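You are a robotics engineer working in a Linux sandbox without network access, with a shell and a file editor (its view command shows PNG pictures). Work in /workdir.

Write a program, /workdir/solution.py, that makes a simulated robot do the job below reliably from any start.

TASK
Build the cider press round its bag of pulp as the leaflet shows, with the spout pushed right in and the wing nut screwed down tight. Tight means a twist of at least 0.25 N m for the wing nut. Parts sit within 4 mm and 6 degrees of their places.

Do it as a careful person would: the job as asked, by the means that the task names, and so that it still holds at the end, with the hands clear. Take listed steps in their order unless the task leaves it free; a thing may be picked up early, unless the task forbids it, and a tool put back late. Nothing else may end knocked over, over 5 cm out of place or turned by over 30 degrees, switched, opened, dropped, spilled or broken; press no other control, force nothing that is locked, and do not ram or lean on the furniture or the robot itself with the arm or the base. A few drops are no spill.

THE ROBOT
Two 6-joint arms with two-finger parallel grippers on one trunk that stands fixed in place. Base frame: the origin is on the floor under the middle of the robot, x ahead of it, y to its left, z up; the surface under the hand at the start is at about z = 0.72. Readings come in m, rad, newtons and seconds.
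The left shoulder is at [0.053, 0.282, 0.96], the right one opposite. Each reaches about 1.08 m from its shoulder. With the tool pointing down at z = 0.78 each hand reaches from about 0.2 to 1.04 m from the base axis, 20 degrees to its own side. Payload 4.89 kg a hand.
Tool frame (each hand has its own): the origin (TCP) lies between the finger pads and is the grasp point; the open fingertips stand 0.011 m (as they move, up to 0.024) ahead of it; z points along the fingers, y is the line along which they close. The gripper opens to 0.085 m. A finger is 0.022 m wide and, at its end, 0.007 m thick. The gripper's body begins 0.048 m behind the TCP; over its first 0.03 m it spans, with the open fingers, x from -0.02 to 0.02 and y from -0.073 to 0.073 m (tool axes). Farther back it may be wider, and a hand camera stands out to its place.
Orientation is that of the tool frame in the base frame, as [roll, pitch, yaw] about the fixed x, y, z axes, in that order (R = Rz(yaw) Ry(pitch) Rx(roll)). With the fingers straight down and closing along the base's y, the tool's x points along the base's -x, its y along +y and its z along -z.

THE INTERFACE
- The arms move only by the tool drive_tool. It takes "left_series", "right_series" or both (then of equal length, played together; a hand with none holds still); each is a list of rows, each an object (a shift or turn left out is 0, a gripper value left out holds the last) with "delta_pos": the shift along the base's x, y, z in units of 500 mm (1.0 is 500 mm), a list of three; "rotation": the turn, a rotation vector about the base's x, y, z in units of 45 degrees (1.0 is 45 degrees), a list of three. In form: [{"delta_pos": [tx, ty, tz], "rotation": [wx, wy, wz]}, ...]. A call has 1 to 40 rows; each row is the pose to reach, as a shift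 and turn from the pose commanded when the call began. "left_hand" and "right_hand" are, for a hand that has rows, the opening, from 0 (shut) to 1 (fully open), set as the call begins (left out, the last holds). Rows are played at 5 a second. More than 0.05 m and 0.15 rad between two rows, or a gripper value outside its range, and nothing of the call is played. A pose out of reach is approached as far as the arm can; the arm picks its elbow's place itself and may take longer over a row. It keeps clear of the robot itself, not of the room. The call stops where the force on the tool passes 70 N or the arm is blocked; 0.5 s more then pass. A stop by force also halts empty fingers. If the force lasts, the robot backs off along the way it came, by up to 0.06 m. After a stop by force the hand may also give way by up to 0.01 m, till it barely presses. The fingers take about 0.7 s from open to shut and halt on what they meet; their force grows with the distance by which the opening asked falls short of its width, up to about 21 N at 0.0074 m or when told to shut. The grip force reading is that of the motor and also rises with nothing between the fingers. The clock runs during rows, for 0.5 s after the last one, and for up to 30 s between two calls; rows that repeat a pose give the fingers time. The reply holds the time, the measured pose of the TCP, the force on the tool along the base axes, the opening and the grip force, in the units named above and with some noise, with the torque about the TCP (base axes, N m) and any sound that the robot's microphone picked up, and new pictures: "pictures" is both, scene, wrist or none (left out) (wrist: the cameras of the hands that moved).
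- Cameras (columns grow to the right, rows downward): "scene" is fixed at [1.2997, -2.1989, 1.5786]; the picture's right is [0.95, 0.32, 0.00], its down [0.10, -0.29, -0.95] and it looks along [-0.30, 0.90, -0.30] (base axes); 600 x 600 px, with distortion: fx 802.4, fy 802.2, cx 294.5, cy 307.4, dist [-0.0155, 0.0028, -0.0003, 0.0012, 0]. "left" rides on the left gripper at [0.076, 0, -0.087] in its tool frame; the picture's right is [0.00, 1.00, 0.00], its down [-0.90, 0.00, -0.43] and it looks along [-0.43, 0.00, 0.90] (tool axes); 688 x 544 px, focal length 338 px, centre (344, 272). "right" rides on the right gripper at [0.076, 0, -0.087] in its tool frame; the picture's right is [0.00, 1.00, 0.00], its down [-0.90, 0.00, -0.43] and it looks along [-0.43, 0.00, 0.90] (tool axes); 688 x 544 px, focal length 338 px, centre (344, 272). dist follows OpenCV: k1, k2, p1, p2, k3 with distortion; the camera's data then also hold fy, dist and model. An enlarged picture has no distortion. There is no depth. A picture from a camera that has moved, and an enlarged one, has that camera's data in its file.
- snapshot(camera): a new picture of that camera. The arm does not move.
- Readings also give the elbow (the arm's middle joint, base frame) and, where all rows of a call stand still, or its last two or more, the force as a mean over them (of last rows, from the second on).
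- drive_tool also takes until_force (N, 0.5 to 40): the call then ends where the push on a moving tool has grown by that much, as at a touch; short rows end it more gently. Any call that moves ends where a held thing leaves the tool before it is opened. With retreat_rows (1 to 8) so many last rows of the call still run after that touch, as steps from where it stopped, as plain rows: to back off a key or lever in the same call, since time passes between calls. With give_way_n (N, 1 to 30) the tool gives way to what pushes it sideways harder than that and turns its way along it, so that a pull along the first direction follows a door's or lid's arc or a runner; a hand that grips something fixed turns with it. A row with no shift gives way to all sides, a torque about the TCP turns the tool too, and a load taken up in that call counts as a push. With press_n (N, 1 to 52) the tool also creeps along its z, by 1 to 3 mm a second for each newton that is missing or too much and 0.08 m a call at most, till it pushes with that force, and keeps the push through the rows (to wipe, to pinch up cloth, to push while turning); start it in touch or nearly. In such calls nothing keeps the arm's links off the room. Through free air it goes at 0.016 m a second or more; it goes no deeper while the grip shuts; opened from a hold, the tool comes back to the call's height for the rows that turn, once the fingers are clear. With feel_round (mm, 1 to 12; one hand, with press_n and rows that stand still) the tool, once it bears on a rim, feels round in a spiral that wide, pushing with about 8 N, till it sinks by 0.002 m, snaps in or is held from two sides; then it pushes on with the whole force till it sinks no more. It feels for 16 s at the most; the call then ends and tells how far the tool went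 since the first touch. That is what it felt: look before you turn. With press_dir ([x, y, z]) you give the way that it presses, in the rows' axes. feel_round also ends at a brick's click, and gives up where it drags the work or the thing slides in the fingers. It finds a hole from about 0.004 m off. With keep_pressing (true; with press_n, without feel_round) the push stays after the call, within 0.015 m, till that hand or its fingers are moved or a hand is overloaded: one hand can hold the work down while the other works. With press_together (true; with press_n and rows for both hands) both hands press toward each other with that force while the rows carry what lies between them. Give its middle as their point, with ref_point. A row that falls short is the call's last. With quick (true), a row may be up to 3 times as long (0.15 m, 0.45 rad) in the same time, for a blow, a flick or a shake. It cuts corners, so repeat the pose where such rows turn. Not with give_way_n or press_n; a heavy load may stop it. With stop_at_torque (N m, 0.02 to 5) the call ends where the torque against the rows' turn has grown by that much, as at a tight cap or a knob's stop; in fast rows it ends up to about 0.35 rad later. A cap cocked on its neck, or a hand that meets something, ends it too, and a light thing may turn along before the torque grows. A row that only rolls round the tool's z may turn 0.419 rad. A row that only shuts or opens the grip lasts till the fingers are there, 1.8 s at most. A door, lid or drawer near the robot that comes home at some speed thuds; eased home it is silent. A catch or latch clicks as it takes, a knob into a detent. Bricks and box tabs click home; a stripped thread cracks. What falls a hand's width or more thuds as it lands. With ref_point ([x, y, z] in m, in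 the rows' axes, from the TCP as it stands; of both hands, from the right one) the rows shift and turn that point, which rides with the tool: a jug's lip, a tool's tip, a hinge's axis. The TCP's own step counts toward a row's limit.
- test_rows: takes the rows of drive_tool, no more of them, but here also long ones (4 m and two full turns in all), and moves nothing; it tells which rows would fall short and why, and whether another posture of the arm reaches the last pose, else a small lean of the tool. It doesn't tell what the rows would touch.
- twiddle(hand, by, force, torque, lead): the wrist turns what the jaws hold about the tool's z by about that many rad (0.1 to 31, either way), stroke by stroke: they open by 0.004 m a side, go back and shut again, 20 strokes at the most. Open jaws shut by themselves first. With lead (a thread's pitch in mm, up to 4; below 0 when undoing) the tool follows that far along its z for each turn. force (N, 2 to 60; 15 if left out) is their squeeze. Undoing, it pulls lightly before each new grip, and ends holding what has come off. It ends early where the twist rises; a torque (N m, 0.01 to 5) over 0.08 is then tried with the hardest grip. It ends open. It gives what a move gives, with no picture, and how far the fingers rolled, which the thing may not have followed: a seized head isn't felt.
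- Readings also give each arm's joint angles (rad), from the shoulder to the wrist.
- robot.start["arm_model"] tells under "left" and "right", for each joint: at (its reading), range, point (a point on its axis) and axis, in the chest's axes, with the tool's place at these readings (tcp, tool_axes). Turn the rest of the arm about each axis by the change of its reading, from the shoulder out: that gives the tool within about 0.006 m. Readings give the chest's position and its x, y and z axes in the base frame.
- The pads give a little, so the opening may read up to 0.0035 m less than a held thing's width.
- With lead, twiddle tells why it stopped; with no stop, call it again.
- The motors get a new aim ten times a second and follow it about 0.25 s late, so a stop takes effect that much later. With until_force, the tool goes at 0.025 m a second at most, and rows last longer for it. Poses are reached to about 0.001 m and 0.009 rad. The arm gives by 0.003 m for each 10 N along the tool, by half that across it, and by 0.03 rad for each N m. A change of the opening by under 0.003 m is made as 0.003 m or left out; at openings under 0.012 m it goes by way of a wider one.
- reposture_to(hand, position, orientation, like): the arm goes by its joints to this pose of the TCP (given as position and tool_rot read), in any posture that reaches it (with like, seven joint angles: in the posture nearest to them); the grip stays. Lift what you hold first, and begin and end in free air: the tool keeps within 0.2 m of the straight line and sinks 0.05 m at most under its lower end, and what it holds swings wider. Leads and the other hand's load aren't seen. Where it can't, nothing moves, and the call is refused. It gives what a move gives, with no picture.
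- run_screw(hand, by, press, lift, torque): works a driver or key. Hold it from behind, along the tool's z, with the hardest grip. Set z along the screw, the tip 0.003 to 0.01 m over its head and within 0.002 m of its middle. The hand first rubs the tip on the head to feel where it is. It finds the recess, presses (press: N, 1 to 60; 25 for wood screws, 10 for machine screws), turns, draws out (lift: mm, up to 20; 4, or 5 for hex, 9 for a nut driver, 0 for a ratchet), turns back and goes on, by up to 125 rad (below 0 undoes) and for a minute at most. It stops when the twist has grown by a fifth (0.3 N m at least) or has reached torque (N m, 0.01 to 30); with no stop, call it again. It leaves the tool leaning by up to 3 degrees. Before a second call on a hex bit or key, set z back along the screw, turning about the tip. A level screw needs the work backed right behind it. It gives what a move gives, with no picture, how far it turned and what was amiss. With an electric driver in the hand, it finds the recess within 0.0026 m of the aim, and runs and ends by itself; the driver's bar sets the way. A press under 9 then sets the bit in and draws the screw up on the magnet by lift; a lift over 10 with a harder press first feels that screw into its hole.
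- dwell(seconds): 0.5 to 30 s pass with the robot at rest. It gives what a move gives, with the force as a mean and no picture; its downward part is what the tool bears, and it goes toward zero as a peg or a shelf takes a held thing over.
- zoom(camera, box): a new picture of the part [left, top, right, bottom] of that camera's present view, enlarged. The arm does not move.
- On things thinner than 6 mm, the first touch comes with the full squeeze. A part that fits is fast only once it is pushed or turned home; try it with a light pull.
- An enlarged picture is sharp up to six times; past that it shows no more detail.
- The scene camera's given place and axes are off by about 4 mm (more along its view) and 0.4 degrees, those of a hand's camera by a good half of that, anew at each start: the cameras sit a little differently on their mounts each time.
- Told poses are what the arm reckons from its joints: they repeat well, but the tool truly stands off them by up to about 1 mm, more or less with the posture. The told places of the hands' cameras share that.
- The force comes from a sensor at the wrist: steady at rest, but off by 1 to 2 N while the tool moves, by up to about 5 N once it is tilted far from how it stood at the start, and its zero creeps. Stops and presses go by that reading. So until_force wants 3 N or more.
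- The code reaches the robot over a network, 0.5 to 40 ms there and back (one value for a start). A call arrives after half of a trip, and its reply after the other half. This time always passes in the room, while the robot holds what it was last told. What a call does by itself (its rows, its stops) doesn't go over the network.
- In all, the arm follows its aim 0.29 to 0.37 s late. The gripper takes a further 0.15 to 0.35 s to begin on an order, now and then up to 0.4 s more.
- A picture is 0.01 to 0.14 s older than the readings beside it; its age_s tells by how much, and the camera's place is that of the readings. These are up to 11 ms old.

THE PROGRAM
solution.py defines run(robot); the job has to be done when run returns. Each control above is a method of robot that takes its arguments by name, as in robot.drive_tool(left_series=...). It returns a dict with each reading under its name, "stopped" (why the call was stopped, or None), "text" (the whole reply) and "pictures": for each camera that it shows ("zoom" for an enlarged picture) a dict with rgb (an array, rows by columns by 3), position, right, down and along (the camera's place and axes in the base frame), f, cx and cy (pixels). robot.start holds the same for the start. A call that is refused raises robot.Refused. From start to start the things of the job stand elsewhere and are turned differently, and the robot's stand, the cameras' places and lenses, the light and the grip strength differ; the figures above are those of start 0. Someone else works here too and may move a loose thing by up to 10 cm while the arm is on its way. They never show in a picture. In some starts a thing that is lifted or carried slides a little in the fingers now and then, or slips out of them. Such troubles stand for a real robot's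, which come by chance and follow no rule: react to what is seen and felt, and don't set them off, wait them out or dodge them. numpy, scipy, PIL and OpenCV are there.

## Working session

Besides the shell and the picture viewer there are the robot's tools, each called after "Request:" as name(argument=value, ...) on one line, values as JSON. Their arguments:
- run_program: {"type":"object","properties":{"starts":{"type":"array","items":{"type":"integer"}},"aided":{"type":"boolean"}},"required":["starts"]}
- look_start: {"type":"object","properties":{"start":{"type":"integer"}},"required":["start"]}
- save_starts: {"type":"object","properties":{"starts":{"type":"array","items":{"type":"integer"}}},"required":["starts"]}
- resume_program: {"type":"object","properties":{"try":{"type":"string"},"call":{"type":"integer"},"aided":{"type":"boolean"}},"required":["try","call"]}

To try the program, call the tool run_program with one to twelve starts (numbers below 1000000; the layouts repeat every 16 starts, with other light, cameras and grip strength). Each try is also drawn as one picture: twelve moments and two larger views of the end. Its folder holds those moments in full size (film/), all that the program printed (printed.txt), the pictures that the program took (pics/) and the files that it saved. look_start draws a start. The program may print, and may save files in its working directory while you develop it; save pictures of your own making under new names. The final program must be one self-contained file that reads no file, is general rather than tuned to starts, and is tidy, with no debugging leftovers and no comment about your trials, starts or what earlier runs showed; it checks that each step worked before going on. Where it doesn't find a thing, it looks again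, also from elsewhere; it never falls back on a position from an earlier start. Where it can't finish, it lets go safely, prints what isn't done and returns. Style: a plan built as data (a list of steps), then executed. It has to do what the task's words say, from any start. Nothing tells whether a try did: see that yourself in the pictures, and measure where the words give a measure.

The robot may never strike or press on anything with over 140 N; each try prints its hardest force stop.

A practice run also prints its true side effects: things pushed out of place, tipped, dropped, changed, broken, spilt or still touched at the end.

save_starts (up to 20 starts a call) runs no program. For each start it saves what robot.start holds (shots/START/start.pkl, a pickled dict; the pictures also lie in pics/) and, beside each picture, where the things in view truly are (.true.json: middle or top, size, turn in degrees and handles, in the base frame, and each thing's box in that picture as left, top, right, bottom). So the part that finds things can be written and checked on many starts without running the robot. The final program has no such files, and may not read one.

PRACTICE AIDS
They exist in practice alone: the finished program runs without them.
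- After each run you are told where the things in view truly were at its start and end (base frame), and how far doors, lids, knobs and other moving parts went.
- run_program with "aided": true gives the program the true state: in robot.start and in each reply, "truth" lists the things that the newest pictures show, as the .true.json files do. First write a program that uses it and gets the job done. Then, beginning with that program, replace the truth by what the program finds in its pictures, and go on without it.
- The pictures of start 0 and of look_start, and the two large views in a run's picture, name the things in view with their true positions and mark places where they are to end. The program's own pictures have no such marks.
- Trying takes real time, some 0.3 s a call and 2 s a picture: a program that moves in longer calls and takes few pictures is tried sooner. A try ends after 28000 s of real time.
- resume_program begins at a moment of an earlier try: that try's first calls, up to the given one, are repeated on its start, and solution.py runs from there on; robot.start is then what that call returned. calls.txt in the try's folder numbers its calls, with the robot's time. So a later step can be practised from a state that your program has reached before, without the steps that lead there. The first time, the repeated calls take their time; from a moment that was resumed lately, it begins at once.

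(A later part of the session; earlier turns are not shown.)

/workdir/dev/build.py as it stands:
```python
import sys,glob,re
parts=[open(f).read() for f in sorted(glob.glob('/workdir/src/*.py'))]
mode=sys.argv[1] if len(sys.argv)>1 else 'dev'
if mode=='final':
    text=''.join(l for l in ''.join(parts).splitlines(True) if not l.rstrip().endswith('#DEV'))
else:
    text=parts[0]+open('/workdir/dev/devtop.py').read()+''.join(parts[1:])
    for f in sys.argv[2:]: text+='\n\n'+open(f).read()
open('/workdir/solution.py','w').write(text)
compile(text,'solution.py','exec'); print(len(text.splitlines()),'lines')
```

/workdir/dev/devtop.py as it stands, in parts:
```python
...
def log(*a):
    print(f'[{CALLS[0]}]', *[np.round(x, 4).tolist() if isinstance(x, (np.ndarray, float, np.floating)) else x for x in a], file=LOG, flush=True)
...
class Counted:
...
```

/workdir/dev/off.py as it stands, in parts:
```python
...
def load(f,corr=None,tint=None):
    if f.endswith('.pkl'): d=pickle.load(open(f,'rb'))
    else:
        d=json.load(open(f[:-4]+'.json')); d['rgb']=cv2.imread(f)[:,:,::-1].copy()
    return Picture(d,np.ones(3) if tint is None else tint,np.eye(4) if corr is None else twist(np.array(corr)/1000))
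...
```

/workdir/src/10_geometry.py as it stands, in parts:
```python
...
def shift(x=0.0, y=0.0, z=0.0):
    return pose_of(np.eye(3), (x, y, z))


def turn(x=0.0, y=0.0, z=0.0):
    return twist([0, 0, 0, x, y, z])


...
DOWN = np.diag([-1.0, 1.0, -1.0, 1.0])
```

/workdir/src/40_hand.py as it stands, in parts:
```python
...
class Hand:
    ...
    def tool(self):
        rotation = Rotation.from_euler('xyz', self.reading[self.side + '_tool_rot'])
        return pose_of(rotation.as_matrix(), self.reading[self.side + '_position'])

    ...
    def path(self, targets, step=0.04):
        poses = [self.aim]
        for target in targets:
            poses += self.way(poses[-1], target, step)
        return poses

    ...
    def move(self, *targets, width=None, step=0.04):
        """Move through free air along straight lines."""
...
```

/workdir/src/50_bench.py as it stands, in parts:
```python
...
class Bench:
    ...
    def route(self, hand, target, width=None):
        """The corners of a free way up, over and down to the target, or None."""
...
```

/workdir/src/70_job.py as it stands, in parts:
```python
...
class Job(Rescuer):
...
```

View /workdir/pics/m1.png

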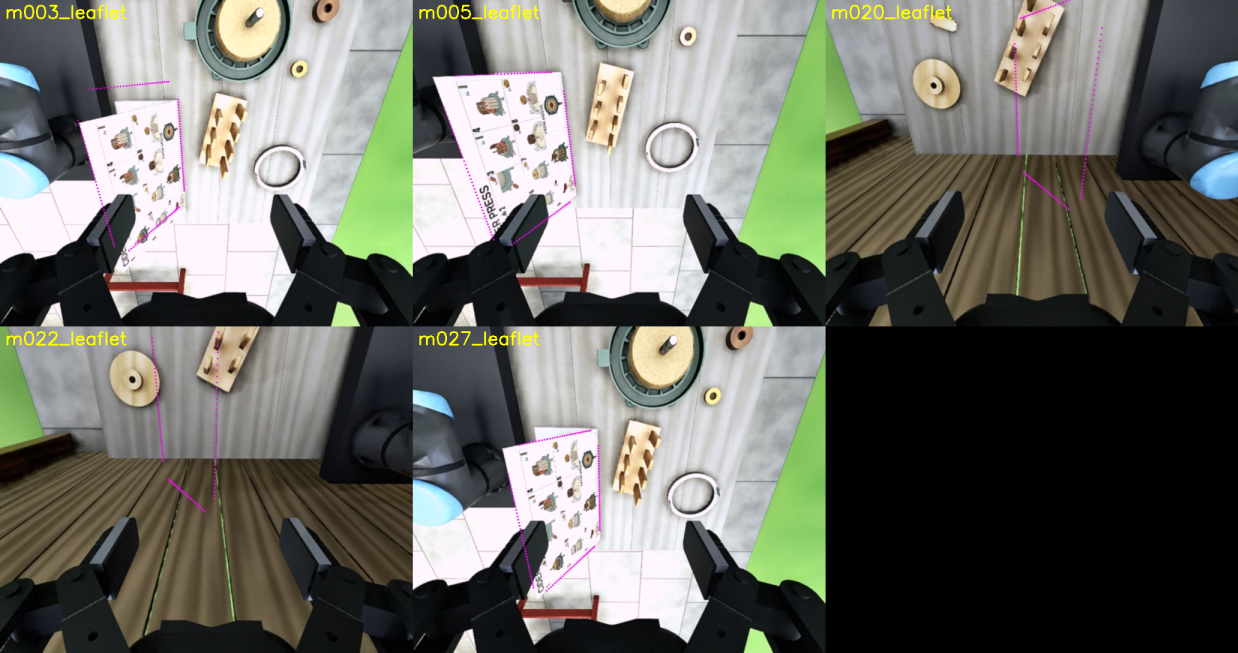

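```bash
cd /workdir && cat src/30_vision.py
```

```text
# ---------------------------------------------------------------------------------------------
# Pictures
# ---------------------------------------------------------------------------------------------

DIRECTIONS = 12
ON_TABLE = np.array([0.01, 0.01, 1e-5, 1e-5, 1e-5, 0.3])


def table_tint(rgb):
    """The colour cast of a camera, from a picture that is mostly table."""
    pixels = rgb[:300:4, ::4].reshape(-1, 3).astype(float)
    pixels = pixels[(pixels.min(1) > 50) & (pixels.max(1) < 245)]
    tints = pixels / pixels.mean(1, keepdims=True)
    tint = np.median(tints[np.ptp(tints, axis=1) < 0.35], axis=0)
    for _ in range(5):
        offsets = norm(tints - tint, axis=1)
        tint = np.median(tints[offsets <= np.quantile(offsets, 0.4)], axis=0)
    return tint


class Sight:
    """Finds the poses of shapes, given ways to score them and to measure their misfit."""

    def best(self, shape, poses, slack):
        return poses[self.scores(shape, poses, slack).argmax()]

    def fit(self, shape, guess, freedom=ON_TABLE, reaches=(0.003, 0.0015, 0.0008), frame=None, noise=0.0):
        """The pose that lays the outline on the edges; freedom is its likely error along frame's axes."""
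        frame = guess if frame is None else frame
        local, step = inv(frame) @ guess, np.zeros(6)
        weight = max(1.0, noise * self.scale(guess))
        for reach in reaches:
            edges = self.edges(shape, frame @ twist(step * freedom) @ local, reach)
            softness = max(0.5, reach * self.scale(guess) / 4)

            def errors(trial):
                misfit = self.misfit(edges, frame @ twist(trial * freedom) @ local)
                return np.concatenate([softened(misfit, softness) / weight, softened(trial, 2)])

            step = least_squares(errors, step, max_nfev=15).x
        return frame @ twist(step * freedom) @ local


class Picture(Sight):
    """A picture with its camera, in which outlines can be scored and fitted."""

    def __init__(self, data, tint, correction=np.eye(4)):
        axes = Rotation.from_matrix(np.array([data['right'], data['down'], data['along']]).T)
        self.told = pose_of(axes.as_matrix(), data['position'])
        self.camera = self.told @ correction
        self.focal, self.centre = data['f'], np.array([data['cx'], data['cy']]) - 0.5
        self.image = cv2.GaussianBlur((data['rgb'] / tint).astype(np.float32), (0, 0), 0.8)
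        self.size = np.array(self.image.shape[1::-1])
        burnt = data['rgb'] > 247
        self.hsv = cv2.cvtColor(np.where(burnt, self.image.max(2, keepdims=True), self.image), cv2.COLOR_RGB2HSV)
        self.glare = burnt.any(2)
        self.masks, self.edge_maps = {}, {}
        self.call, self.tint = CALLS[0], tint  #DEV

    def project(self, points, camera=None):
        camera = self.camera if camera is None else camera
        local = np.tensordot(camera[:3, :3].T, np.moveaxis(points - camera[:3, 3], -1, 0), 1)
        return self.centre + np.moveaxis(local[:2] * (self.focal / np.maximum(local[2], 1e-3)), 0, -1)

    def shows(self, pixels, border=2):
        (columns, rows), (right, bottom) = np.moveaxis(pixels, -1, 0), self.size - 1 - border
        return (columns > border) & (columns < right) & (rows > border) & (rows < bottom)

    def scale(self, pose):
        """Pixels to a metre at the place of that pose."""
        return self.focal / max((pose[:3, 3] - self.camera[:3, 3]) @ self.camera[:3, 2], 0.05)

    def lookup(self, layers, pixels, *layer):
        shown = self.shows(pixels)
        columns, rows = (np.moveaxis(pixels, -1, 0) + 0.5).astype(int) * shown
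        return layers[(*layer, rows, columns)] * shown

    def sampled(self, pixels):
        return cv2.remap(self.image, np.ascontiguousarray(pixels, np.float32), None, cv2.INTER_LINEAR)

    def has_colour(self, colour, points):
        if colour not in self.masks:
            hue, saturation, value = cv2.split(self.hsv)
            hue = (hue + 60) % 360 - 60
            self.masks[colour] = ((hue >= colour[0]) & (hue <= colour[1]) & (saturation >= colour[2])
                                  & (saturation <= colour[3]) & (value > (60 if colour == GREY else 15)))
        return self.lookup(self.masks[colour], self.project(points))

    def may_have_colour(self, colour, points):
        """Whether the points have that colour, or are so bright that their colour is lost."""
        return self.has_colour(colour, points) | self.lookup(self.glare, self.project(points))

    def edge_map(self, slack):
        """For each direction, how clearly an edge runs that way within slack pixels of each pixel."""
        if slack not in self.edge_maps:
            soft = cv2.GaussianBlur(np.sqrt(self.image) * 20, (0, 0), max(0.5, min(slack / 3, 1.5)))
            gx, gy = (cv2.Sobel(soft, cv2.CV_32F, *order, scale=1 / 8) for order in ((1, 0), (0, 1)))
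            xx, yy, xy = (gx * gx).mean(2), (gy * gy).mean(2), (gx * gy).mean(2)
            kernel = cv2.getStructuringElement(cv2.MORPH_ELLIPSE, (2 * slack + 1, 2 * slack + 1))
            layers = []
            for angle in np.arange(DIRECTIONS) * 2 * np.pi / DIRECTIONS:
                across = ((yy - xx) * np.cos(angle) - 2 * xy * np.sin(angle)) / (xx + yy + 9)
                layer = np.maximum(across, 0).astype(np.float32) ** 2
                layers.append(0.5 * cv2.dilate(layer, kernel) + 0.5 * np.sqrt(abs(cv2.blur(layer, kernel.shape))))
            self.edge_maps[slack] = np.array(layers)
        return self.edge_maps[slack]

    def facing(self, shape, poses):
        """Which points of the outline bound a face that is turned to the camera, at each pose."""
        eyes = (inv(poses) @ self.camera[:, 3])[..., :3]
        normals = np.cross(shape.outline[:, 6:9], shape.outline[:, 3:6])
        heights = eyes @ normals.T - (normals * shape.outline[:, :3]).sum(1)
        return (heights > 0.12 * norm(eyes, axis=-1, keepdims=True)) | (not shape.solid)

    def colour_match(self, shape, poses, loose):
        faces = apply(poses, shape.faces)
        match = np.minimum(self.may_have_colour(shape.colour, faces).mean(-1),
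                           2 * self.has_colour(shape.colour, faces).mean(-1) + 0.65)
        if loose and shape.around is not None:
            vivid = (*shape.colour[:2], min(1.8 * shape.colour[2], 0.3), shape.colour[3])
            match *= 1 - self.has_colour(vivid, apply(poses, shape.around)).mean(-1)
        return match

    def scores(self, shape, poses, slack, loose=False):
        """How well the shape's colour and edges match at each pose, give or take slack metres."""
        colour = self.colour_match(shape, poses, loose)
        scores = np.zeros(len(poses))
        likely = np.flatnonzero(colour >= max(0.25, 0.6 * colour.max()))
        if len(likely):
            edges = self.edge_map(int(np.clip(slack * self.scale(poses[likely[len(likely) // 2]]), 1, 8)))
            points, ahead = shape.outline[:, :3], shape.outline[:, :3] + 1e-3 * shape.outline[:, 6:9]
            for part in np.array_split(likely, 1 + len(likely) * len(points) // 400000):
                pixels = self.project(apply(poses[part], points))
                along = self.project(apply(poses[part], ahead)) - pixels
                layer = np.round(np.arctan2(along[..., 1], along[..., 0]) * DIRECTIONS / np.pi).astype(int)
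                seen = self.facing(shape, poses[part]) + 1e-6
                clarity = np.average(self.lookup(edges, pixels, layer % DIRECTIONS), axis=1, weights=seen)
                scores[part] = clarity * (0.5 + 0.5 * colour[part])
        return scores

    def edges(self, shape, pose, reach):
        """The outline's points that have an edge within reach metres, with its pixels and normals."""
        outline = placed(pose, shape.outline)
        points, inward = outline[:, :3], outline[:, 3:6]
        pixels = self.project(points)
        along = self.project(points + 1e-4 * outline[:, 6:9]) - pixels
        along /= norm(along, axis=1, keepdims=True) + 1e-12
        normals = along[:, ::-1] * (1, -1)
        normals *= np.sign(((self.project(points + 1e-4 * inward) - pixels) * normals).sum(1))[:, None]
        scale = self.scale(shift(*points.mean(0)))
        half = max(1.5, reach * scale)
        steps = span(half + 1, 0.5)
        samples = (pixels[:, None, None] + steps[:, None, None] * normals[:, None, None]
                   + span(2, 1.0)[:, None] * along[:, None, None]).reshape(len(points), -1, 2)
        profile = self.sampled(samples).reshape(len(points), len(steps), -1, 3).mean(2)
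        change = profile[:, 2:] - profile[:, :-2]
        strength = np.where(outline[:, 9:] > 0, change.sum(2) / np.sqrt(3), norm(change, axis=2))
        before, here, after = strength[:, :-2], strength[:, 1:-1], strength[:, 2:]
        merit = np.sqrt(np.maximum(here, 0)) * (1 - 0.5 * (steps[2:-2] / half) ** 2)
        merit *= (here >= before) & (here > after) & (here > 4)
        pick = np.arange(len(points)), merit.argmax(1)
        bend = np.minimum(before[pick] - 2 * here[pick] + after[pick], -1e-6)
        offsets = steps[2:-2][pick[1]] + 0.5 * np.clip(0.5 * (before[pick] - after[pick]) / bend, -1, 1)
        on_face = points + inward * (offsets / scale + max(0.001, 2 / scale))[:, None]
        good = (merit[pick] > 0) & self.shows(pixels, half + 2) & self.may_have_colour(shape.colour, on_face)
        good &= self.facing(shape, pose)
        return shape.outline[good, :3], (pixels + offsets[:, None] * normals)[good], normals[good]

    def misfit(self, edges, pose, camera=None):
        points, pixels, normals = edges
        return ((self.project(apply(pose, points), camera) - pixels) * normals).sum(1)

    def support(self, shape, pose, tolerance=0.0004):
        """The share of the outline that lies on edges of the picture."""
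        errors = self.misfit(self.edges(shape, pose, 2 * tolerance), pose)
        return (abs(errors) < max(0.7, tolerance * self.scale(pose))).sum() / max(1, self.facing(shape, pose).sum())


class Views(Sight):
    """Pictures of one place from several sides; a thing may be hidden in some of them."""

    def __init__(self, pictures):
        self.pictures = pictures

    def scale(self, pose):
        return np.mean([picture.scale(pose) for picture in self.pictures])

    def votes(self, colour, points):
        """In how many of the pictures each point has that colour."""
        return sum(picture.has_colour(colour, points).astype(int) for picture in self.pictures)

    def scores(self, shape, poses, slack):
        scores = np.sort([picture.scores(shape, poses, slack) for picture in self.pictures], axis=0)
        return (scores[-2] + scores.mean(0)) / 2

    def edges(self, shape, pose, reach):
        return [picture.edges(shape, pose, reach) for picture in self.pictures]

    def misfit(self, edges, pose):
        return np.concatenate([picture.misfit(found, pose) for picture, found in zip(self.pictures, edges)])

    def support(self, shape, pose, tolerance):
        shares = np.sort([picture.support(shape, pose, tolerance) for picture in self.pictures])
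        return (shares[-2] + shares.mean()) / 2


def softened(errors, softness):
    """Errors whose squares grow only slowly past softness, so that stray edges count little."""
    return np.sign(errors) * softness * np.sqrt(np.log1p((errors / softness) ** 2))


def turned_copies(pose, step, half=np.pi):
    return pose @ twist(grid([0], [0], [0], [0], [0], span(half, step)))


def nearby(pose, half, step, half_turn=0.0, turn_step=1.0):
    return pose @ twist(grid(span(half, step), span(half, step), [0], [0], [0], span(half_turn, turn_step)))


def search(picture, shape, places, turn_step=None, count=3):
    """The best few poses of a shape that stands upright at any of the places, each with its merit."""
    if turn_step:
        places = places[picture.may_have_colour(shape.colour, places + (0, 0, shape.faces[:, 2].mean()))]
    if not len(places):
        return []
    poses, turns = twist(np.c_[places, np.zeros_like(places)]), turned_copies(np.eye(4), turn_step or 7.0)
    scores, found = np.array([picture.scores(shape, poses @ turned, 0.003, loose=True) for turned in turns]), []
    while len(found) < count and scores.max() > 0.2:
        turned, place = np.unravel_index(scores.argmax(), scores.shape)
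        scores[:, norm(places - places[place], axis=1) < 0.04] = 0
        near = nearby(poses[place] @ turns[turned], 0.004, 0.001, turn_step or 0.0, (turn_step or 4.0) / 4)
        best = picture.fit(shape, picture.best(shape, near, 0.001), reaches=(0.002, 0.001))
        found.append((picture.scores(shape, best[None], 0.001, loose=True)[0], best))
    return found
```

```bash
cd /workdir && ls runs/040_start67/film | head -20 | tr '\n' ' '; cat > dev/lf.py <<'E'
import sys,glob,pickle,re,numpy as np,cv2
for R in sorted(sum([glob.glob(f'/workdir/runs/{p}*') for p in sys.argv[1:]],[])):
    s=R.split('start')[-1]
    try:
        st=pickle.load(open(f'/workdir/dev/starts/{s}.pkl','rb')); c=st['pictures']['scene']
        l=[x for x in open(R+'/log.txt') if '] leaflet' in x][-1]
    except Exception as e: continue
    x,y=[float(v)/1000 for v in re.findall(r'\[(-?[\d.]+), (-?[\d.]+),',l)[0]]
    P=np.array([[x-0.158*a,y+b,0.72+0.257*a] for a,b in ((.1,-.18),(.1,.18),(.9,.18),(.9,-.18))])-c['position']
    uv=np.c_[P@c['right'],P@c['down']]/(P@c['along'])[:,None]*c['f']+(c['cx'],c['cy'])
    fs=sorted(f for f in glob.glob(R+'/film/*') if re.match(r'\d',f.split('/')[-1]))
    ims=[cv2.imread(f,0) for f in fs]; ims=[i for i in ims if i.shape==ims[0].shape]
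    k=ims[0].shape[0]/600
    m=np.zeros(ims[0].shape,np.uint8); cv2.fillPoly(m,[np.int32(uv*k)],255)
    p0=cv2.goodFeaturesToTrack(ims[0],60,0.05,4,mask=m); out=[]
    for im in ims[1:]:
        p1,ok,_=cv2.calcOpticalFlowPyrLK(ims[0],im,p0,None,winSize=(25,25))
        out.append(np.linalg.norm(np.median((p1-p0)[ok[:,0]>0,0],0))/k*2.3)
    print(R.split('/')[-1],' '.join('%.0f'%o for o in out),'mm')
E
python dev/lf.py 025 029 036 040; awk -F'[][]' '$2<=14' runs/040_start67/trace.txt | cut -c1-220
```

```text
00_0s.png 01_45s.png 02_88s.png 03_132s.png 04_193s.png 05_273s.png 06_386s.png 07_536s.png 08_743s.png 09_871s.png 10_1023s.png 11_1169s.png 025_start23 5 5 5 5 5 5 5 5 5 5 5 mm
025_start24 0 0 0 0 0 0 0 0 0 0 0 mm
025_start45 0 0 0 0 0 0 0 0 0 0 0 mm
[1] t 3.6 left [0.3803, 0.5238, 1.1998] [-3.141, 0.0, 3.142] w 0.0851 F [-0.8, -0.16, -0.07] M [0.08, 0.0, 0.0] {} None []
[2] t 7.5 right [0.45, -0.2998, 1.2703] [3.138, 0.003, 1.571] w 0.0851 F [0.58, -0.25, 0.51] M [0.0, 0.09, -0.02] {'right_hand': 1.0} None []
[4] t 10.5 right [0.53, -0.3801, 1.2701] [3.14, 0.0, 1.573] w 0.0851 F [0.61, -0.86, 0.43] M [0.07, 0.01, 0.0] {'right_hand': 1.0} None []
[6] t 15.6 right [0.3803, -0.5456, 1.2] [3.14, -0.003, -3.14] w 0.0851 F [0.74, -0.56, 0.37] M [0.04, 0.16, -0.01] {} None []
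[7] t 19.6 left [0.4502, 0.2999, 1.2704] [3.14, -0.004, -1.574] w 0.0851 F [0.06, -0.07, 0.26] M [-0.04, 0.01, 0.0] {'left_hand': 1.0} None []
[9] t 22.3 left [0.5304, 0.3803, 1.2697] [3.14, -0.004, -1.574] w 0.0851 F [0.46, 0.44, 0.1] M [-0.01, -0.04, 0.0] {'left_hand': 1.0} None []
[11] t 24.2 left [0.5303, 0.3802, 1.2698] [3.14, -0.004, -1.574] w 0.0851 F [-0.02, 0.01, -0.2] M [-0.02, -0.03, 0.0] {} None []
[12] t 25.3 right [0.3801, -0.5456, 1.2001] [3.14, -0.003, -3.14] w 0.0851 F [1.0, -0.41, 0.88] M [0.04, 0.15, -0.01] {} None []
[13] t 29.2 left [0.3801, 0.524, 1.2002] [3.136, 0.002, -3.138] w 0.0851 F [-0.09, 0.52, -0.03] M [0.04, 0.0, -0.01] {} None []
[14] t 33.1 right [0.45, -0.2998, 1.2701] [-3.14, 0.004, 1.571] w 0.0851 F [0.53, -0.52, 0.39] M [0.07, 0.08, -0.02] {'right_hand': 1.0} None []Traceback (most recent call last):
  File "/workdir/dev/lf.py", line 17, in <module>
    p1,ok,_=cv2.calcOpticalFlowPyrLK(ims[0],im,p0,None,winSize=(25,25))
            ~~~~~~~~~~~~~~~~~~~~~~~~^^^^^^^^^^^^^^^^^^^^^^^^^^^^^^^^^^^
cv2.error: OpenCV(4.12.0) /io/opencv/modules/video/src/lkpyramid.cpp:1281: error: (-215:Assertion failed) (npoints = prevPtsMat.checkVector(2, CV_32F, true)) >= 0 in function 'calc'
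```

```bash
cd /workdir && sed -i 's/^    for im in ims\[1:\]:/    for im in ims[1:] if p0 is not None else []:/' dev/lf.py && python dev/lf.py 019 022 025 029 036 040 | cut -c1-100
```

```text
019_start20  mm
019_start21  mm
019_start22 7 7 7 7 7 7 7 7 7 7 6 mm
019_start25 0 0 0 0 0 0 0 0 0 0 0 mm
019_start26 0 0 0 0 0 0 0 0 0 0 0 mm
019_start27 0 0 0 0 0 0 0 0 0 0 0 mm
019_start28 0 0 0 0 0 0 0 0 0 0 0 mm
019_start31  mm
022_start21  mm
022_start22 5 5 5 5 5 5 5 5 5 5 5 mm
022_start24 0 0 0 0 0 0 0 0 0 0 0 mm
022_start28 0 0 0 0 0 0 0 0 0 0 0 mm
022_start29 0 0 0 0 0 0 0 0 0 0 0 mm
022_start30 0 0 0 0 0 0 0 0 0 0 0 mm
022_start31  mm
025_start23 5 5 5 5 5 5 5 5 5 5 5 mm
025_start24 0 0 0 0 0 0 0 0 0 0 0 mm
025_start45 0 0 0 0 0 0 0 0 0 0 0 mm
025_start51  mm
029_start41 0 0 0 0 0 0 0 0 1 1 1 mm
029_start45 0 0 0 0 0 0 0 0 0 0 0 mm
029_start52  mm
029_start58 0 0 0 0 0 0 0 0 0 0 0 mm
036_start60  mm
036_start61  mm
036_start62  mm
036_start63 0 0 0 0 0 0 0 0 0 0 0 mm
040_start64  mm
040_start65 0 2 3 1 1 2 1 1 1 2 2 mm
040_start66 0 0 0 0 0 0 0 0 0 0 0 mm
040_start67  mm
040_start68 7 7 7 7 8 8 8 8 8 8 7 mm
040_start69  mm
```

```bash
cd /workdir && python - <<'E'
import cv2,glob,numpy as np
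rows=[]
for R in ('040_start67','040_start68','025_start23'):
    fs=sorted(glob.glob(f'runs/{R}/film/*'))
    a,b=cv2.imread(fs[0]),cv2.imread(fs[1]); print(R,a.shape,fs[1])
    d=cv2.absdiff(a,b)*3
    rows.append(cv2.resize(np.hstack([a,b,d]),None,fx=0.72*600/a.shape[0],fy=0.72*600/a.shape[0],interpolation=cv2.INTER_AREA))
cv2.imwrite('pics/m1.png',np.vstack(rows))
E
for R in 040_start68 025_start23 019_start22 040_start65; do grep "leaflet\|spot pan\|^\[[0-9]*\] cal " runs/$R/log.txt | head -8 | cut -c1-110; echo; done | head -40
```

```text
040_start67 (400, 640, 3) runs/040_start67/film/01_45s.png
040_start68 (400, 640, 3) runs/040_start68/film/01_40s.png
025_start23 (400, 640, 3) runs/025_start23/film/01_41s.png
[0] == find the leaflet 184
[3] leaflet 0.7071 [369.3, -559.3, 720.0, 0.0, 0.0, 28.0]
[6] spot pan right 0.3411 0.0 0.3333 0.052 [517.0, -178.3, 720.0, 0.0, -0.0, 47.9]
[13] spot pan right 0.7323 1.0 0.5 0.3353 [488.1, -177.9, 720.0, -0.0, -0.0, 288.9]
[15] cal view right 0.9917 0.5751 [2.0, 2.4, -4.0, 1.3, -1.2, 1.3]
[17] cal view right 0.7833 0.5925 [1.6, 2.3, -4.7, 2.4, 2.8, 2.6]
[19] cal view right 1.0 0.5838 [1.6, -1.7, -3.7, -0.3, 4.6, 0.3]
[21] cal view right 0.8167 0.5636 [5.1, -1.2, -3.0, -4.3, 2.3, -0.6]

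[0] == find the leaflet
[3] leaflet 0.7429 [371.3, -529.9, 720.0, 0.0, -0.0, 57.2]
[6] spot pan right 0.8796 0.675 1.0 0.2832 [577.4, -157.2, 720.0, 0.0, 0.0, -2857.1]
[8] cal view right 0.9833 0.5867 [-1.2, -0.1, 5.1, -0.8, 1.3, -7.2]
[10] cal view right 0.7417 0.604 [1.8, 2.8, 4.4, -1.0, -1.5, -6.2]
[12] cal view right 1.0 0.5983 [-1.1, 2.6, 5.2, 0.9, -1.9, -8.2]
[14] cal view right 0.7667 0.5983 [-0.7, 2.7, 5.6, 4.0, -0.8, -8.4]
[16] cal view right 0.9 0.6387 [-3.9, 3.0, 5.1, 1.7, 2.9, -8.6]

[0] == find the leaflet
[3] leaflet 0.8071 [362.8, -558.6, 720.0, 0.0, -0.0, -9.3]
[6] spot pan right 0.7071 0.5833 0.5833 0.685 [555.1, -144.1, 720.0, -0.0, -0.0, -1.2]
[8] cal view right 1.0 0.5867 [-2.4, -4.6, -0.9, -1.7, 1.3, -0.6]
[10] cal view right 0.75 0.5723 [-0.2, -1.5, -0.3, -0.3, 1.5, -0.1]
[12] cal view right 1.0 0.5838 [-1.4, 1.2, -1.2, 0.0, 2.2, 0.5]
[14] cal view right 0.8 0.5578 [-4.6, 1.9, -1.7, 0.7, 4.2, 0.6]
[16] cal view right 0.8667 0.6069 [-7.0, -0.8, -0.9, 0.5, 3.2, 0.3]

[0] == find the leaflet 184
[3] leaflet 0.8143 [373.6, -563.0, 720.0, 0.0, -0.0, 7.4]
[6] spot pan right 0.6599 1.0 0.5833 0.6532 [563.7, -143.2, 720.0, -0.0, 0.0, -252.7]
[8] cal view right 0.0167 0.0318 [-13.5, -1.4, -13.0, 0.1, -0.3, 77.5]
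[10] cal view right 0.0583 0.0289 [-15.1, 2.5, -4.2, 1.6, 1.1, -4.2]
[12] cal view right 0.025 0.0231 [-16.6, 4.5, -7.9, 0.5, -0.2, 37.4]
[14] cal view right 0.0167 0.0289 [-15.1, 3.4, -9.9, -0.1, -0.4, -9.6]
[16] cal view right 0.025 0.0347 [-9.1, -15.2, -12.1, -0.2, -0.4, 13.4]
```

View /workdir/pics/m1.png

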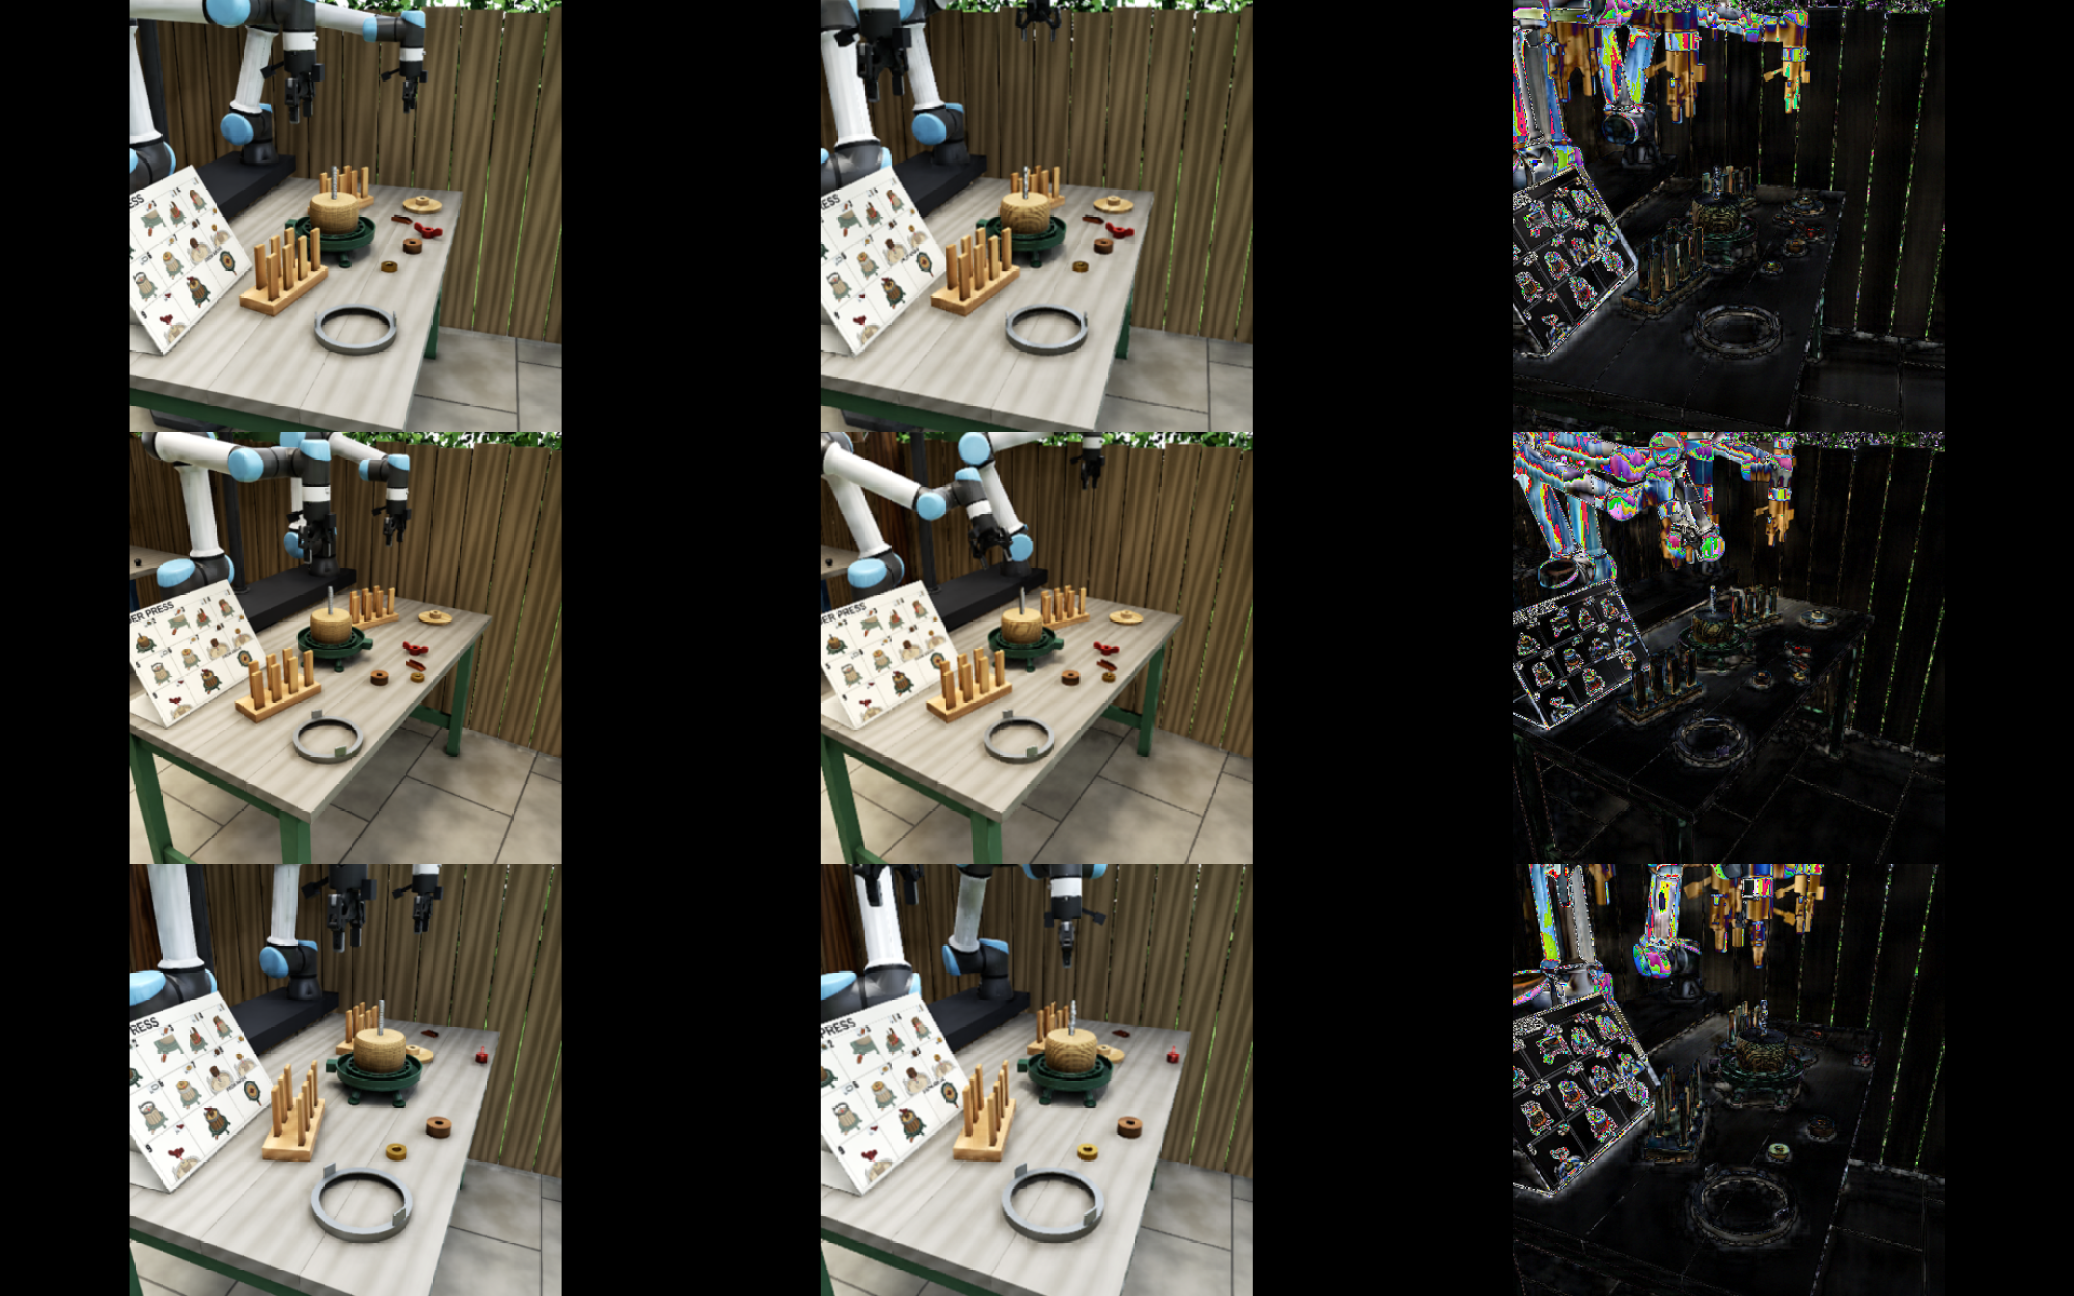

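```bash
cd /workdir && cat > dev/s6.py <<'E'
def run(robot):
    robot = Counted(robot); job = Job(robot); L, R = job.hands
    c = robot.start['pictures']['scene']
    P = np.array([[0.37-0.158*a, -0.54+b, 0.72+0.257*a] for a, b in ((.1,-.1),(.1,.18),(.9,.18),(.9,-.1))]) - c['position']
    uv = np.c_[P@c['right'], P@c['down']] / (P@c['along'])[:, None] * c['f'] + (c['cx'], c['cy'])
    g = lambda d: cv2.cvtColor(d['rgb'], cv2.COLOR_RGB2GRAY)
    m = np.zeros(g(c).shape, np.uint8); cv2.fillPoly(m, [np.int32(uv)], 255)
    p0 = cv2.goodFeaturesToTrack(g(c), 60, 0.05, 4, mask=m)
    def chk(tag):
        d = robot.snapshot(camera='scene')['pictures']['scene']
        p1, ok, _ = cv2.calcOpticalFlowPyrLK(g(c), g(d), p0, None, winSize=(25, 25))
        log(tag, np.median((p1-p0)[ok[:, 0] > 0, 0], 0).astype(float), R.tool[:3, 3], np.round(R.reading['right_joint angles'], 2).tolist())
    chk('start'); L.move(L.home); chk('left home')
    for tag, t in (('look1', shift(0.45, -0.3, 1.27) @ turn(z=-np.pi/2) @ DOWN), ('look2', shift(0.53, -0.38, 1.27) @ turn(z=-np.pi/2) @ DOWN), ('home', R.home),
                   ('look1', shift(0.45, -0.3, 1.27) @ turn(z=-np.pi/2) @ DOWN)):
        poses = R.path(job.route(R, t))
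        for p in poses[4:-1:4] + poses[-1:]:
            R.move(p); chk(tag)
    log([ (t.get('name'), t.get('middle')) for t in robot.truth if 'leaf' in str(t.get('name'))] if hasattr(robot, 'truth') else '')
E
python dev/build.py dev dev/s6.py
```

```text
2290 lines
```

Request:
run_program(starts=[67], aided=true)

```text
start 67: the program ran to its end; ended at 25 s after 31 calls; force stops 0; side effects: none; picture: runs/041_start67/film.png
truly, at the start (base frame, m): press pan middle [0.526, -0.144, 0.84], turned -89.0 degrees; oak stave middle [0.506, -0.505, 0.79], turned 166.0 degrees; oak stave middle [0.52, -0.448, 0.79], turned 166.0 degrees; oak stave middle [0.534, -0.392, 0.79], turned 166.0 degrees; oak stave middle [0.548, -0.336, 0.79], turned 166.0 degrees; oak stave middle [0.459, -0.463, 0.79], turned 166.0 degrees; oak stave middle [0.473, -0.407, 0.79], turned 166.0 degrees; oak stave middle [0.487, -0.35, 0.79], turned 166.0 degrees; oak stave middle [0.454, 0.091, 0.79], turned 154.0 degrees; oak stave middle [0.479, 0.144, 0.79], turned 154.0 degrees; oak stave middle [0.504, 0.196, 0.79], turned 154.0 degrees; oak stave middle [0.529, 0.248, 0.79], turned 154.0 degrees; oak stave middle [0.416, 0.142, 0.79], turned 154.0 degrees; oak stave middle [0.441, 0.194, 0.79], turned 154.0 degrees; oak stave middle [0.466, 0.246, 0.79], turned 154.0 degrees; basket hoop middle [0.705, -0.544, 0.741], turned 17.0 degrees
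truly, at the end (base frame, m): press pan middle [0.526, -0.144, 0.84], turned -89.0 degrees; oak stave middle [0.506, -0.505, 0.79], turned 166.0 degrees; oak stave middle [0.52, -0.448, 0.79], turned 166.0 degrees; oak stave middle [0.534, -0.392, 0.79], turned 166.0 degrees; oak stave middle [0.548, -0.336, 0.79], turned 166.0 degrees; oak stave middle [0.459, -0.463, 0.79], turned 166.0 degrees; oak stave middle [0.473, -0.407, 0.79], turned 166.0 degrees; oak stave middle [0.487, -0.35, 0.79], turned 166.0 degrees; oak stave middle [0.454, 0.091, 0.79], turned 154.0 degrees; oak stave middle [0.479, 0.144, 0.79], turned 154.0 degrees; oak stave middle [0.504, 0.196, 0.79], turned 154.0 degrees; oak stave middle [0.529, 0.248, 0.79], turned 154.0 degrees; oak stave middle [0.416, 0.142, 0.79], turned 154.0 degrees; oak stave middle [0.441, 0.194, 0.79], turned 154.0 degrees; oak stave middle [0.466, 0.246, 0.79], turned 154.0 degrees; basket hoop middle [0.705, -0.544, 0.741], turned 17.0 degrees
```

```bash
cd /workdir && cut -c1-170 runs/041_start67/log.txt
```

```text
[1] start [0.002, 0.0018] [0.4938, -0.2657, 1.1151] [0.05, -0.12, 0.0, 1.75, 1.64, 1.57, 0.05]
[3] left home [-0.0036, 0.0] [0.4938, -0.2657, 1.1151] [0.05, -0.12, 0.0, 1.75, 1.64, 1.57, 0.05]
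[5] look1 [-0.0046, -0.0003] [0.4837, -0.2729, 1.151] [0.03, -0.15, 0.0, 1.69, 1.54, 1.57, 0.39]
[7] look1 [-0.008, 0.0009] [0.4698, -0.2844, 1.1985] [0.0, -0.18, 0.0, 1.59, 1.41, 1.57, 0.85]
[9] look1 [-0.0057, -0.0001] [0.4571, -0.2947, 1.2464] [-0.03, -0.2, 0.0, 1.48, 1.28, 1.56, 1.31]
[11] look1 [-0.0061, -0.0047] [0.4501, -0.3005, 1.2699] [-0.04, -0.19, 0.0, 1.41, 1.22, 1.57, 1.54]
[13] look2 [-0.0046, 0.0037] [0.5303, -0.3801, 1.2698] [-0.2, -0.04, 0.0, 1.29, 1.24, 1.57, 1.37]
[15] look2 [-0.0016, 0.0028] [0.5302, -0.3799, 1.2697] [-0.2, -0.04, 0.0, 1.29, 1.25, 1.57, 1.37]
[17] home [-0.0064, -0.0011] [0.4944, -0.4178, 1.2542] [-0.31, -0.14, 0.0, 1.42, 1.27, 1.57, 0.9]
[19] home [-0.0138, 0.0012] [0.4496, -0.4696, 1.2316] [-0.47, -0.26, 0.0, 1.56, 1.3, 1.57, 0.25]
[21] home [2.8208, 0.3933] [0.4027, -0.5203, 1.2109] [-0.67, -0.36, 0.0, 1.69, 1.33, 1.57, -0.43]
[23] home [6.7823, 0.6579] [0.38, -0.5461, 1.2005] [-0.77, -0.39, 0.0, 1.73, 1.33, 1.57, -0.77]
[25] look1 [6.7971, 0.6626] [0.3965, -0.4889, 1.2159] [-0.6, -0.39, 0.0, 1.69, 1.3, 1.57, -0.24]
[27] look1 [6.7907, 0.6431] [0.418, -0.4138, 1.2383] [-0.37, -0.34, 0.0, 1.6, 1.26, 1.57, 0.48]
[29] look1 [6.8, 0.6297] [0.4388, -0.3377, 1.2588] [-0.14, -0.25, 0.0, 1.49, 1.23, 1.57, 1.19]
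[31] look1 [6.8014, 0.6311] [0.45, -0.3004, 1.2701] [-0.04, -0.2, 0.0, 1.42, 1.22, 1.57, 1.54]
[31] []
```

```bash
cd /workdir && python - <<'E'
s=open('dev/lf.py').read()
s=s.replace("ims=[cv2.imread(f,0) for f in fs];","ims=[cv2.imread(f,0)[:,120:520].copy() for f in fs];")
s=s.replace("l=[x for x in open(R+'/log.txt') if '] leaflet' in x][-1]","l=[x for x in open(R+'/log.txt') if '] leaflet' in x][0]")
s=s.replace("print(R.split('/')[-1],","print(R.split('/')[-1],'L',int(s)%16,l.split('[')[-1].strip().replace('720.0, ','').replace('-0.0, ','').replace('0.0, ','',2),")
open('dev/lf.py','w').write(s)
E
python dev/lf.py 019 022 025 029 036 040 | cut -c1-110; cat runs/041_start67/film.png >/dev/null; ls runs/041_start67/film runs/041_start67/pics | head -30 | tr '\n' ' '
```

```text
019_start20 L 4 366.4, -562.4, 26.0] 6 6 6 6 6 6 6 6 6 6 6 mm
019_start21 L 5 357.2, -579.2, -2.5] 9 9 9 9 9 9 9 9 9 9 9 mm
019_start22 L 6 362.8, -558.6, -9.3] 6 6 6 6 6 6 6 6 6 6 6 mm
019_start25 L 9 38-563.4, 0.0, -11.1] 0 0 0 0 0 0 0 2 2 2 2 mm
019_start26 L 10 415.2, -447.3, 92.6] 0 0 0 0 0 0 0 0 0 0 0 mm
019_start27 L 11 416.9, -423.3, 31.5] 0 0 0 0 0 0 0 0 0 0 0 mm
019_start28 L 12 436.7, -512.6, -10.4] 0 0 0 0 0 0 0 0 0 0 0 mm
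019_start31 L 15 527.9, -579.8, -65.2] 0 0 0 0 0 0 0 0 0 0 0 mm
022_start21 L 5 357.2, -579.0, -1.7] 9 9 9 9 9 9 9 9 9 9 9 mm
022_start22 L 6 362.9, -558.8, -9.6] 6 6 6 6 6 6 6 6 6 6 6 mm
022_start24 L 8 409.4, -502.5, 0.7] 0 0 0 0 0 0 0 0 0 0 0 mm
022_start28 L 12 436.8, -512.8, -11.0] 0 0 0 0 0 0 0 0 0 0 0 mm
022_start29 L 13 476.7, -587.4, 32.5] 0 0 0 0 0 0 0 0 0 0 0 mm
022_start30 L 14 433.2, -531.3, -3.8] 0 0 0 0 0 0 0 0 0 0 0 mm
022_start31 L 15 527.8, -579.5, -66.9] 0 0 0 0 0 0 0 0 0 0 0 mm
025_start23 L 7 371.3, -529.9, 57.2] 15 16 16 16 16 16 16 16 16 16 15 mm
025_start24 L 8 409.7, -527.6, 2.4] 0 0 0 0 0 0 0 0 0 0 0 mm
025_start45 L 13 483.7, -584.7, 33.2] 0 0 0 0 0 0 0 0 0 0 0 mm
025_start51 L 3 366.2, -530.4, 12.3] 10 11 10 10 10 11 10 10 10 10 11 mm
029_start41 L 9 381.0, -561.7, -6.9] 0 0 0 0 0 0 0 0 2 2 2 mm
029_start45 L 13 483.9, -584.5, 32.6] 0 0 0 0 0 0 0 0 0 0 0 mm
029_start52 L 4 368.1, -562.0, 37.5] 11 11 11 11 11 11 11 11 11 11 11 mm
029_start58 L 10 414.8, -448.1, 93.8] 0 0 0 0 0 0 0 0 0 0 0 mm
036_start60 L 12 431.5, -514.6, -8.5] 0 0 0 0 0 0 0 0 0 0 0 mm
036_start61 L 13 477.4, -580.1, 29.1] 0 0 0 0 0 0 0 0 0 0 0 mm
036_start62 L 14 435.2, -529.1, -0.8] 0 0 0 0 0 0 0 0 0 0 0 mm
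036_start63 L 15 523.7, -578.1, -70.3] 0 0 0 0 0 0 0 0 0 0 0 mm
040_start64 L 0 393.3, -453.3, -71.1] 0 0 0 0 0 0 0 0 0 0 0 mm
040_start65 L 1 373.6, -563.0, 7.4] 0 1 1 1 2 1 2 1 2 2 2 mm
040_start66 L 2 434.4, -462.7, 49.5] 0 0 0 0 0 0 0 0 0 0 0 mm
040_start67 L 3 369.7, -478.1, 13.7] 16 16 16 16 16 16 16 16 16 16 16 mm
040_start68 L 4 369.3, -559.3, 28.0] 6 6 6 6 6 6 6 6 6 6 6 mm
040_start69 L 5 358.7, -582.2, 10.1] 6 6 6 6 6 6 6 6 6 6 6 mm
runs/041_start67/film: 00_0s.png 01_3s.png 02_5s.png 03_8s.png 04_9s.png 05_12s.png 06_14s.png 07_17s.png 08_18s.png 09_22s.png 10_23s.png 11_25s.png  runs/041_start67/pics: 000_left.json 000_left.png 000_right.json 000_right.png 000_scene.json 000_scene.png 001_scene.json 001_scene.png 003_scene.json 003_scene.png 005_scene.json 005_scene.png 007_scene.json 007_scene.png 009_scene.json 
```

```bash
cd /workdir && python - <<'E'
import pickle,numpy as np,cv2
st=pickle.load(open('dev/starts/67.pkl','rb')); m=st['arm_model']['right']
for k in m: print(k,np.round(m[k],3).tolist())
ims=[cv2.imread(f'runs/041_start67/pics/{n}_scene.png')[60:400,0:300] for n in ('015','019','021','023')]
cv2.imwrite('pics/m1.png',cv2.resize(np.hstack(ims),None,fx=1.2,fy=1.2,interpolation=cv2.INTER_CUBIC))
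E
```

```text
at [0.047, -0.12, 0.0, 1.754, 1.635, 1.571, 0.047]
range [[-2.967, 2.967], [-1.658, 1.955], [0.0, 0.0], [0.035, 2.862], [-1.152, 4.765], [-2.967, 2.967], [-3.054, 3.054]]
point [[0.06, -0.42, 0.0], [0.054, -0.282, 0.0], [0.054, -0.282, 0.0], [0.009, -0.415, 0.422], [0.4, -0.397, 0.397], [0.394, -0.27, 0.397], [0.494, -0.266, 0.297]]
axis [[0.0, 0.0, 1.0], [-0.047, 0.999, 0.0], [0.0, 0.0, 0.0], [-0.047, 0.999, 0.0], [0.047, -0.999, 0.0], [-0.999, -0.047, -0.001], [0.001, -0.0, -1.0]]Traceback (most recent call last):
  File "<stdin>", line 3, in <module>
    return _wrapfunc(a, 'round', decimals=decimals, out=out)
    return _wrapit(obj, method, *args, **kwds)
    result = getattr(arr, method)(*args, **kwds)
numpy._core._exceptions._UFuncOutputCastingError: Cannot cast ufunc 'multiply' output from dtype('float64') to dtype('bool') with casting rule 'same_kind'
```

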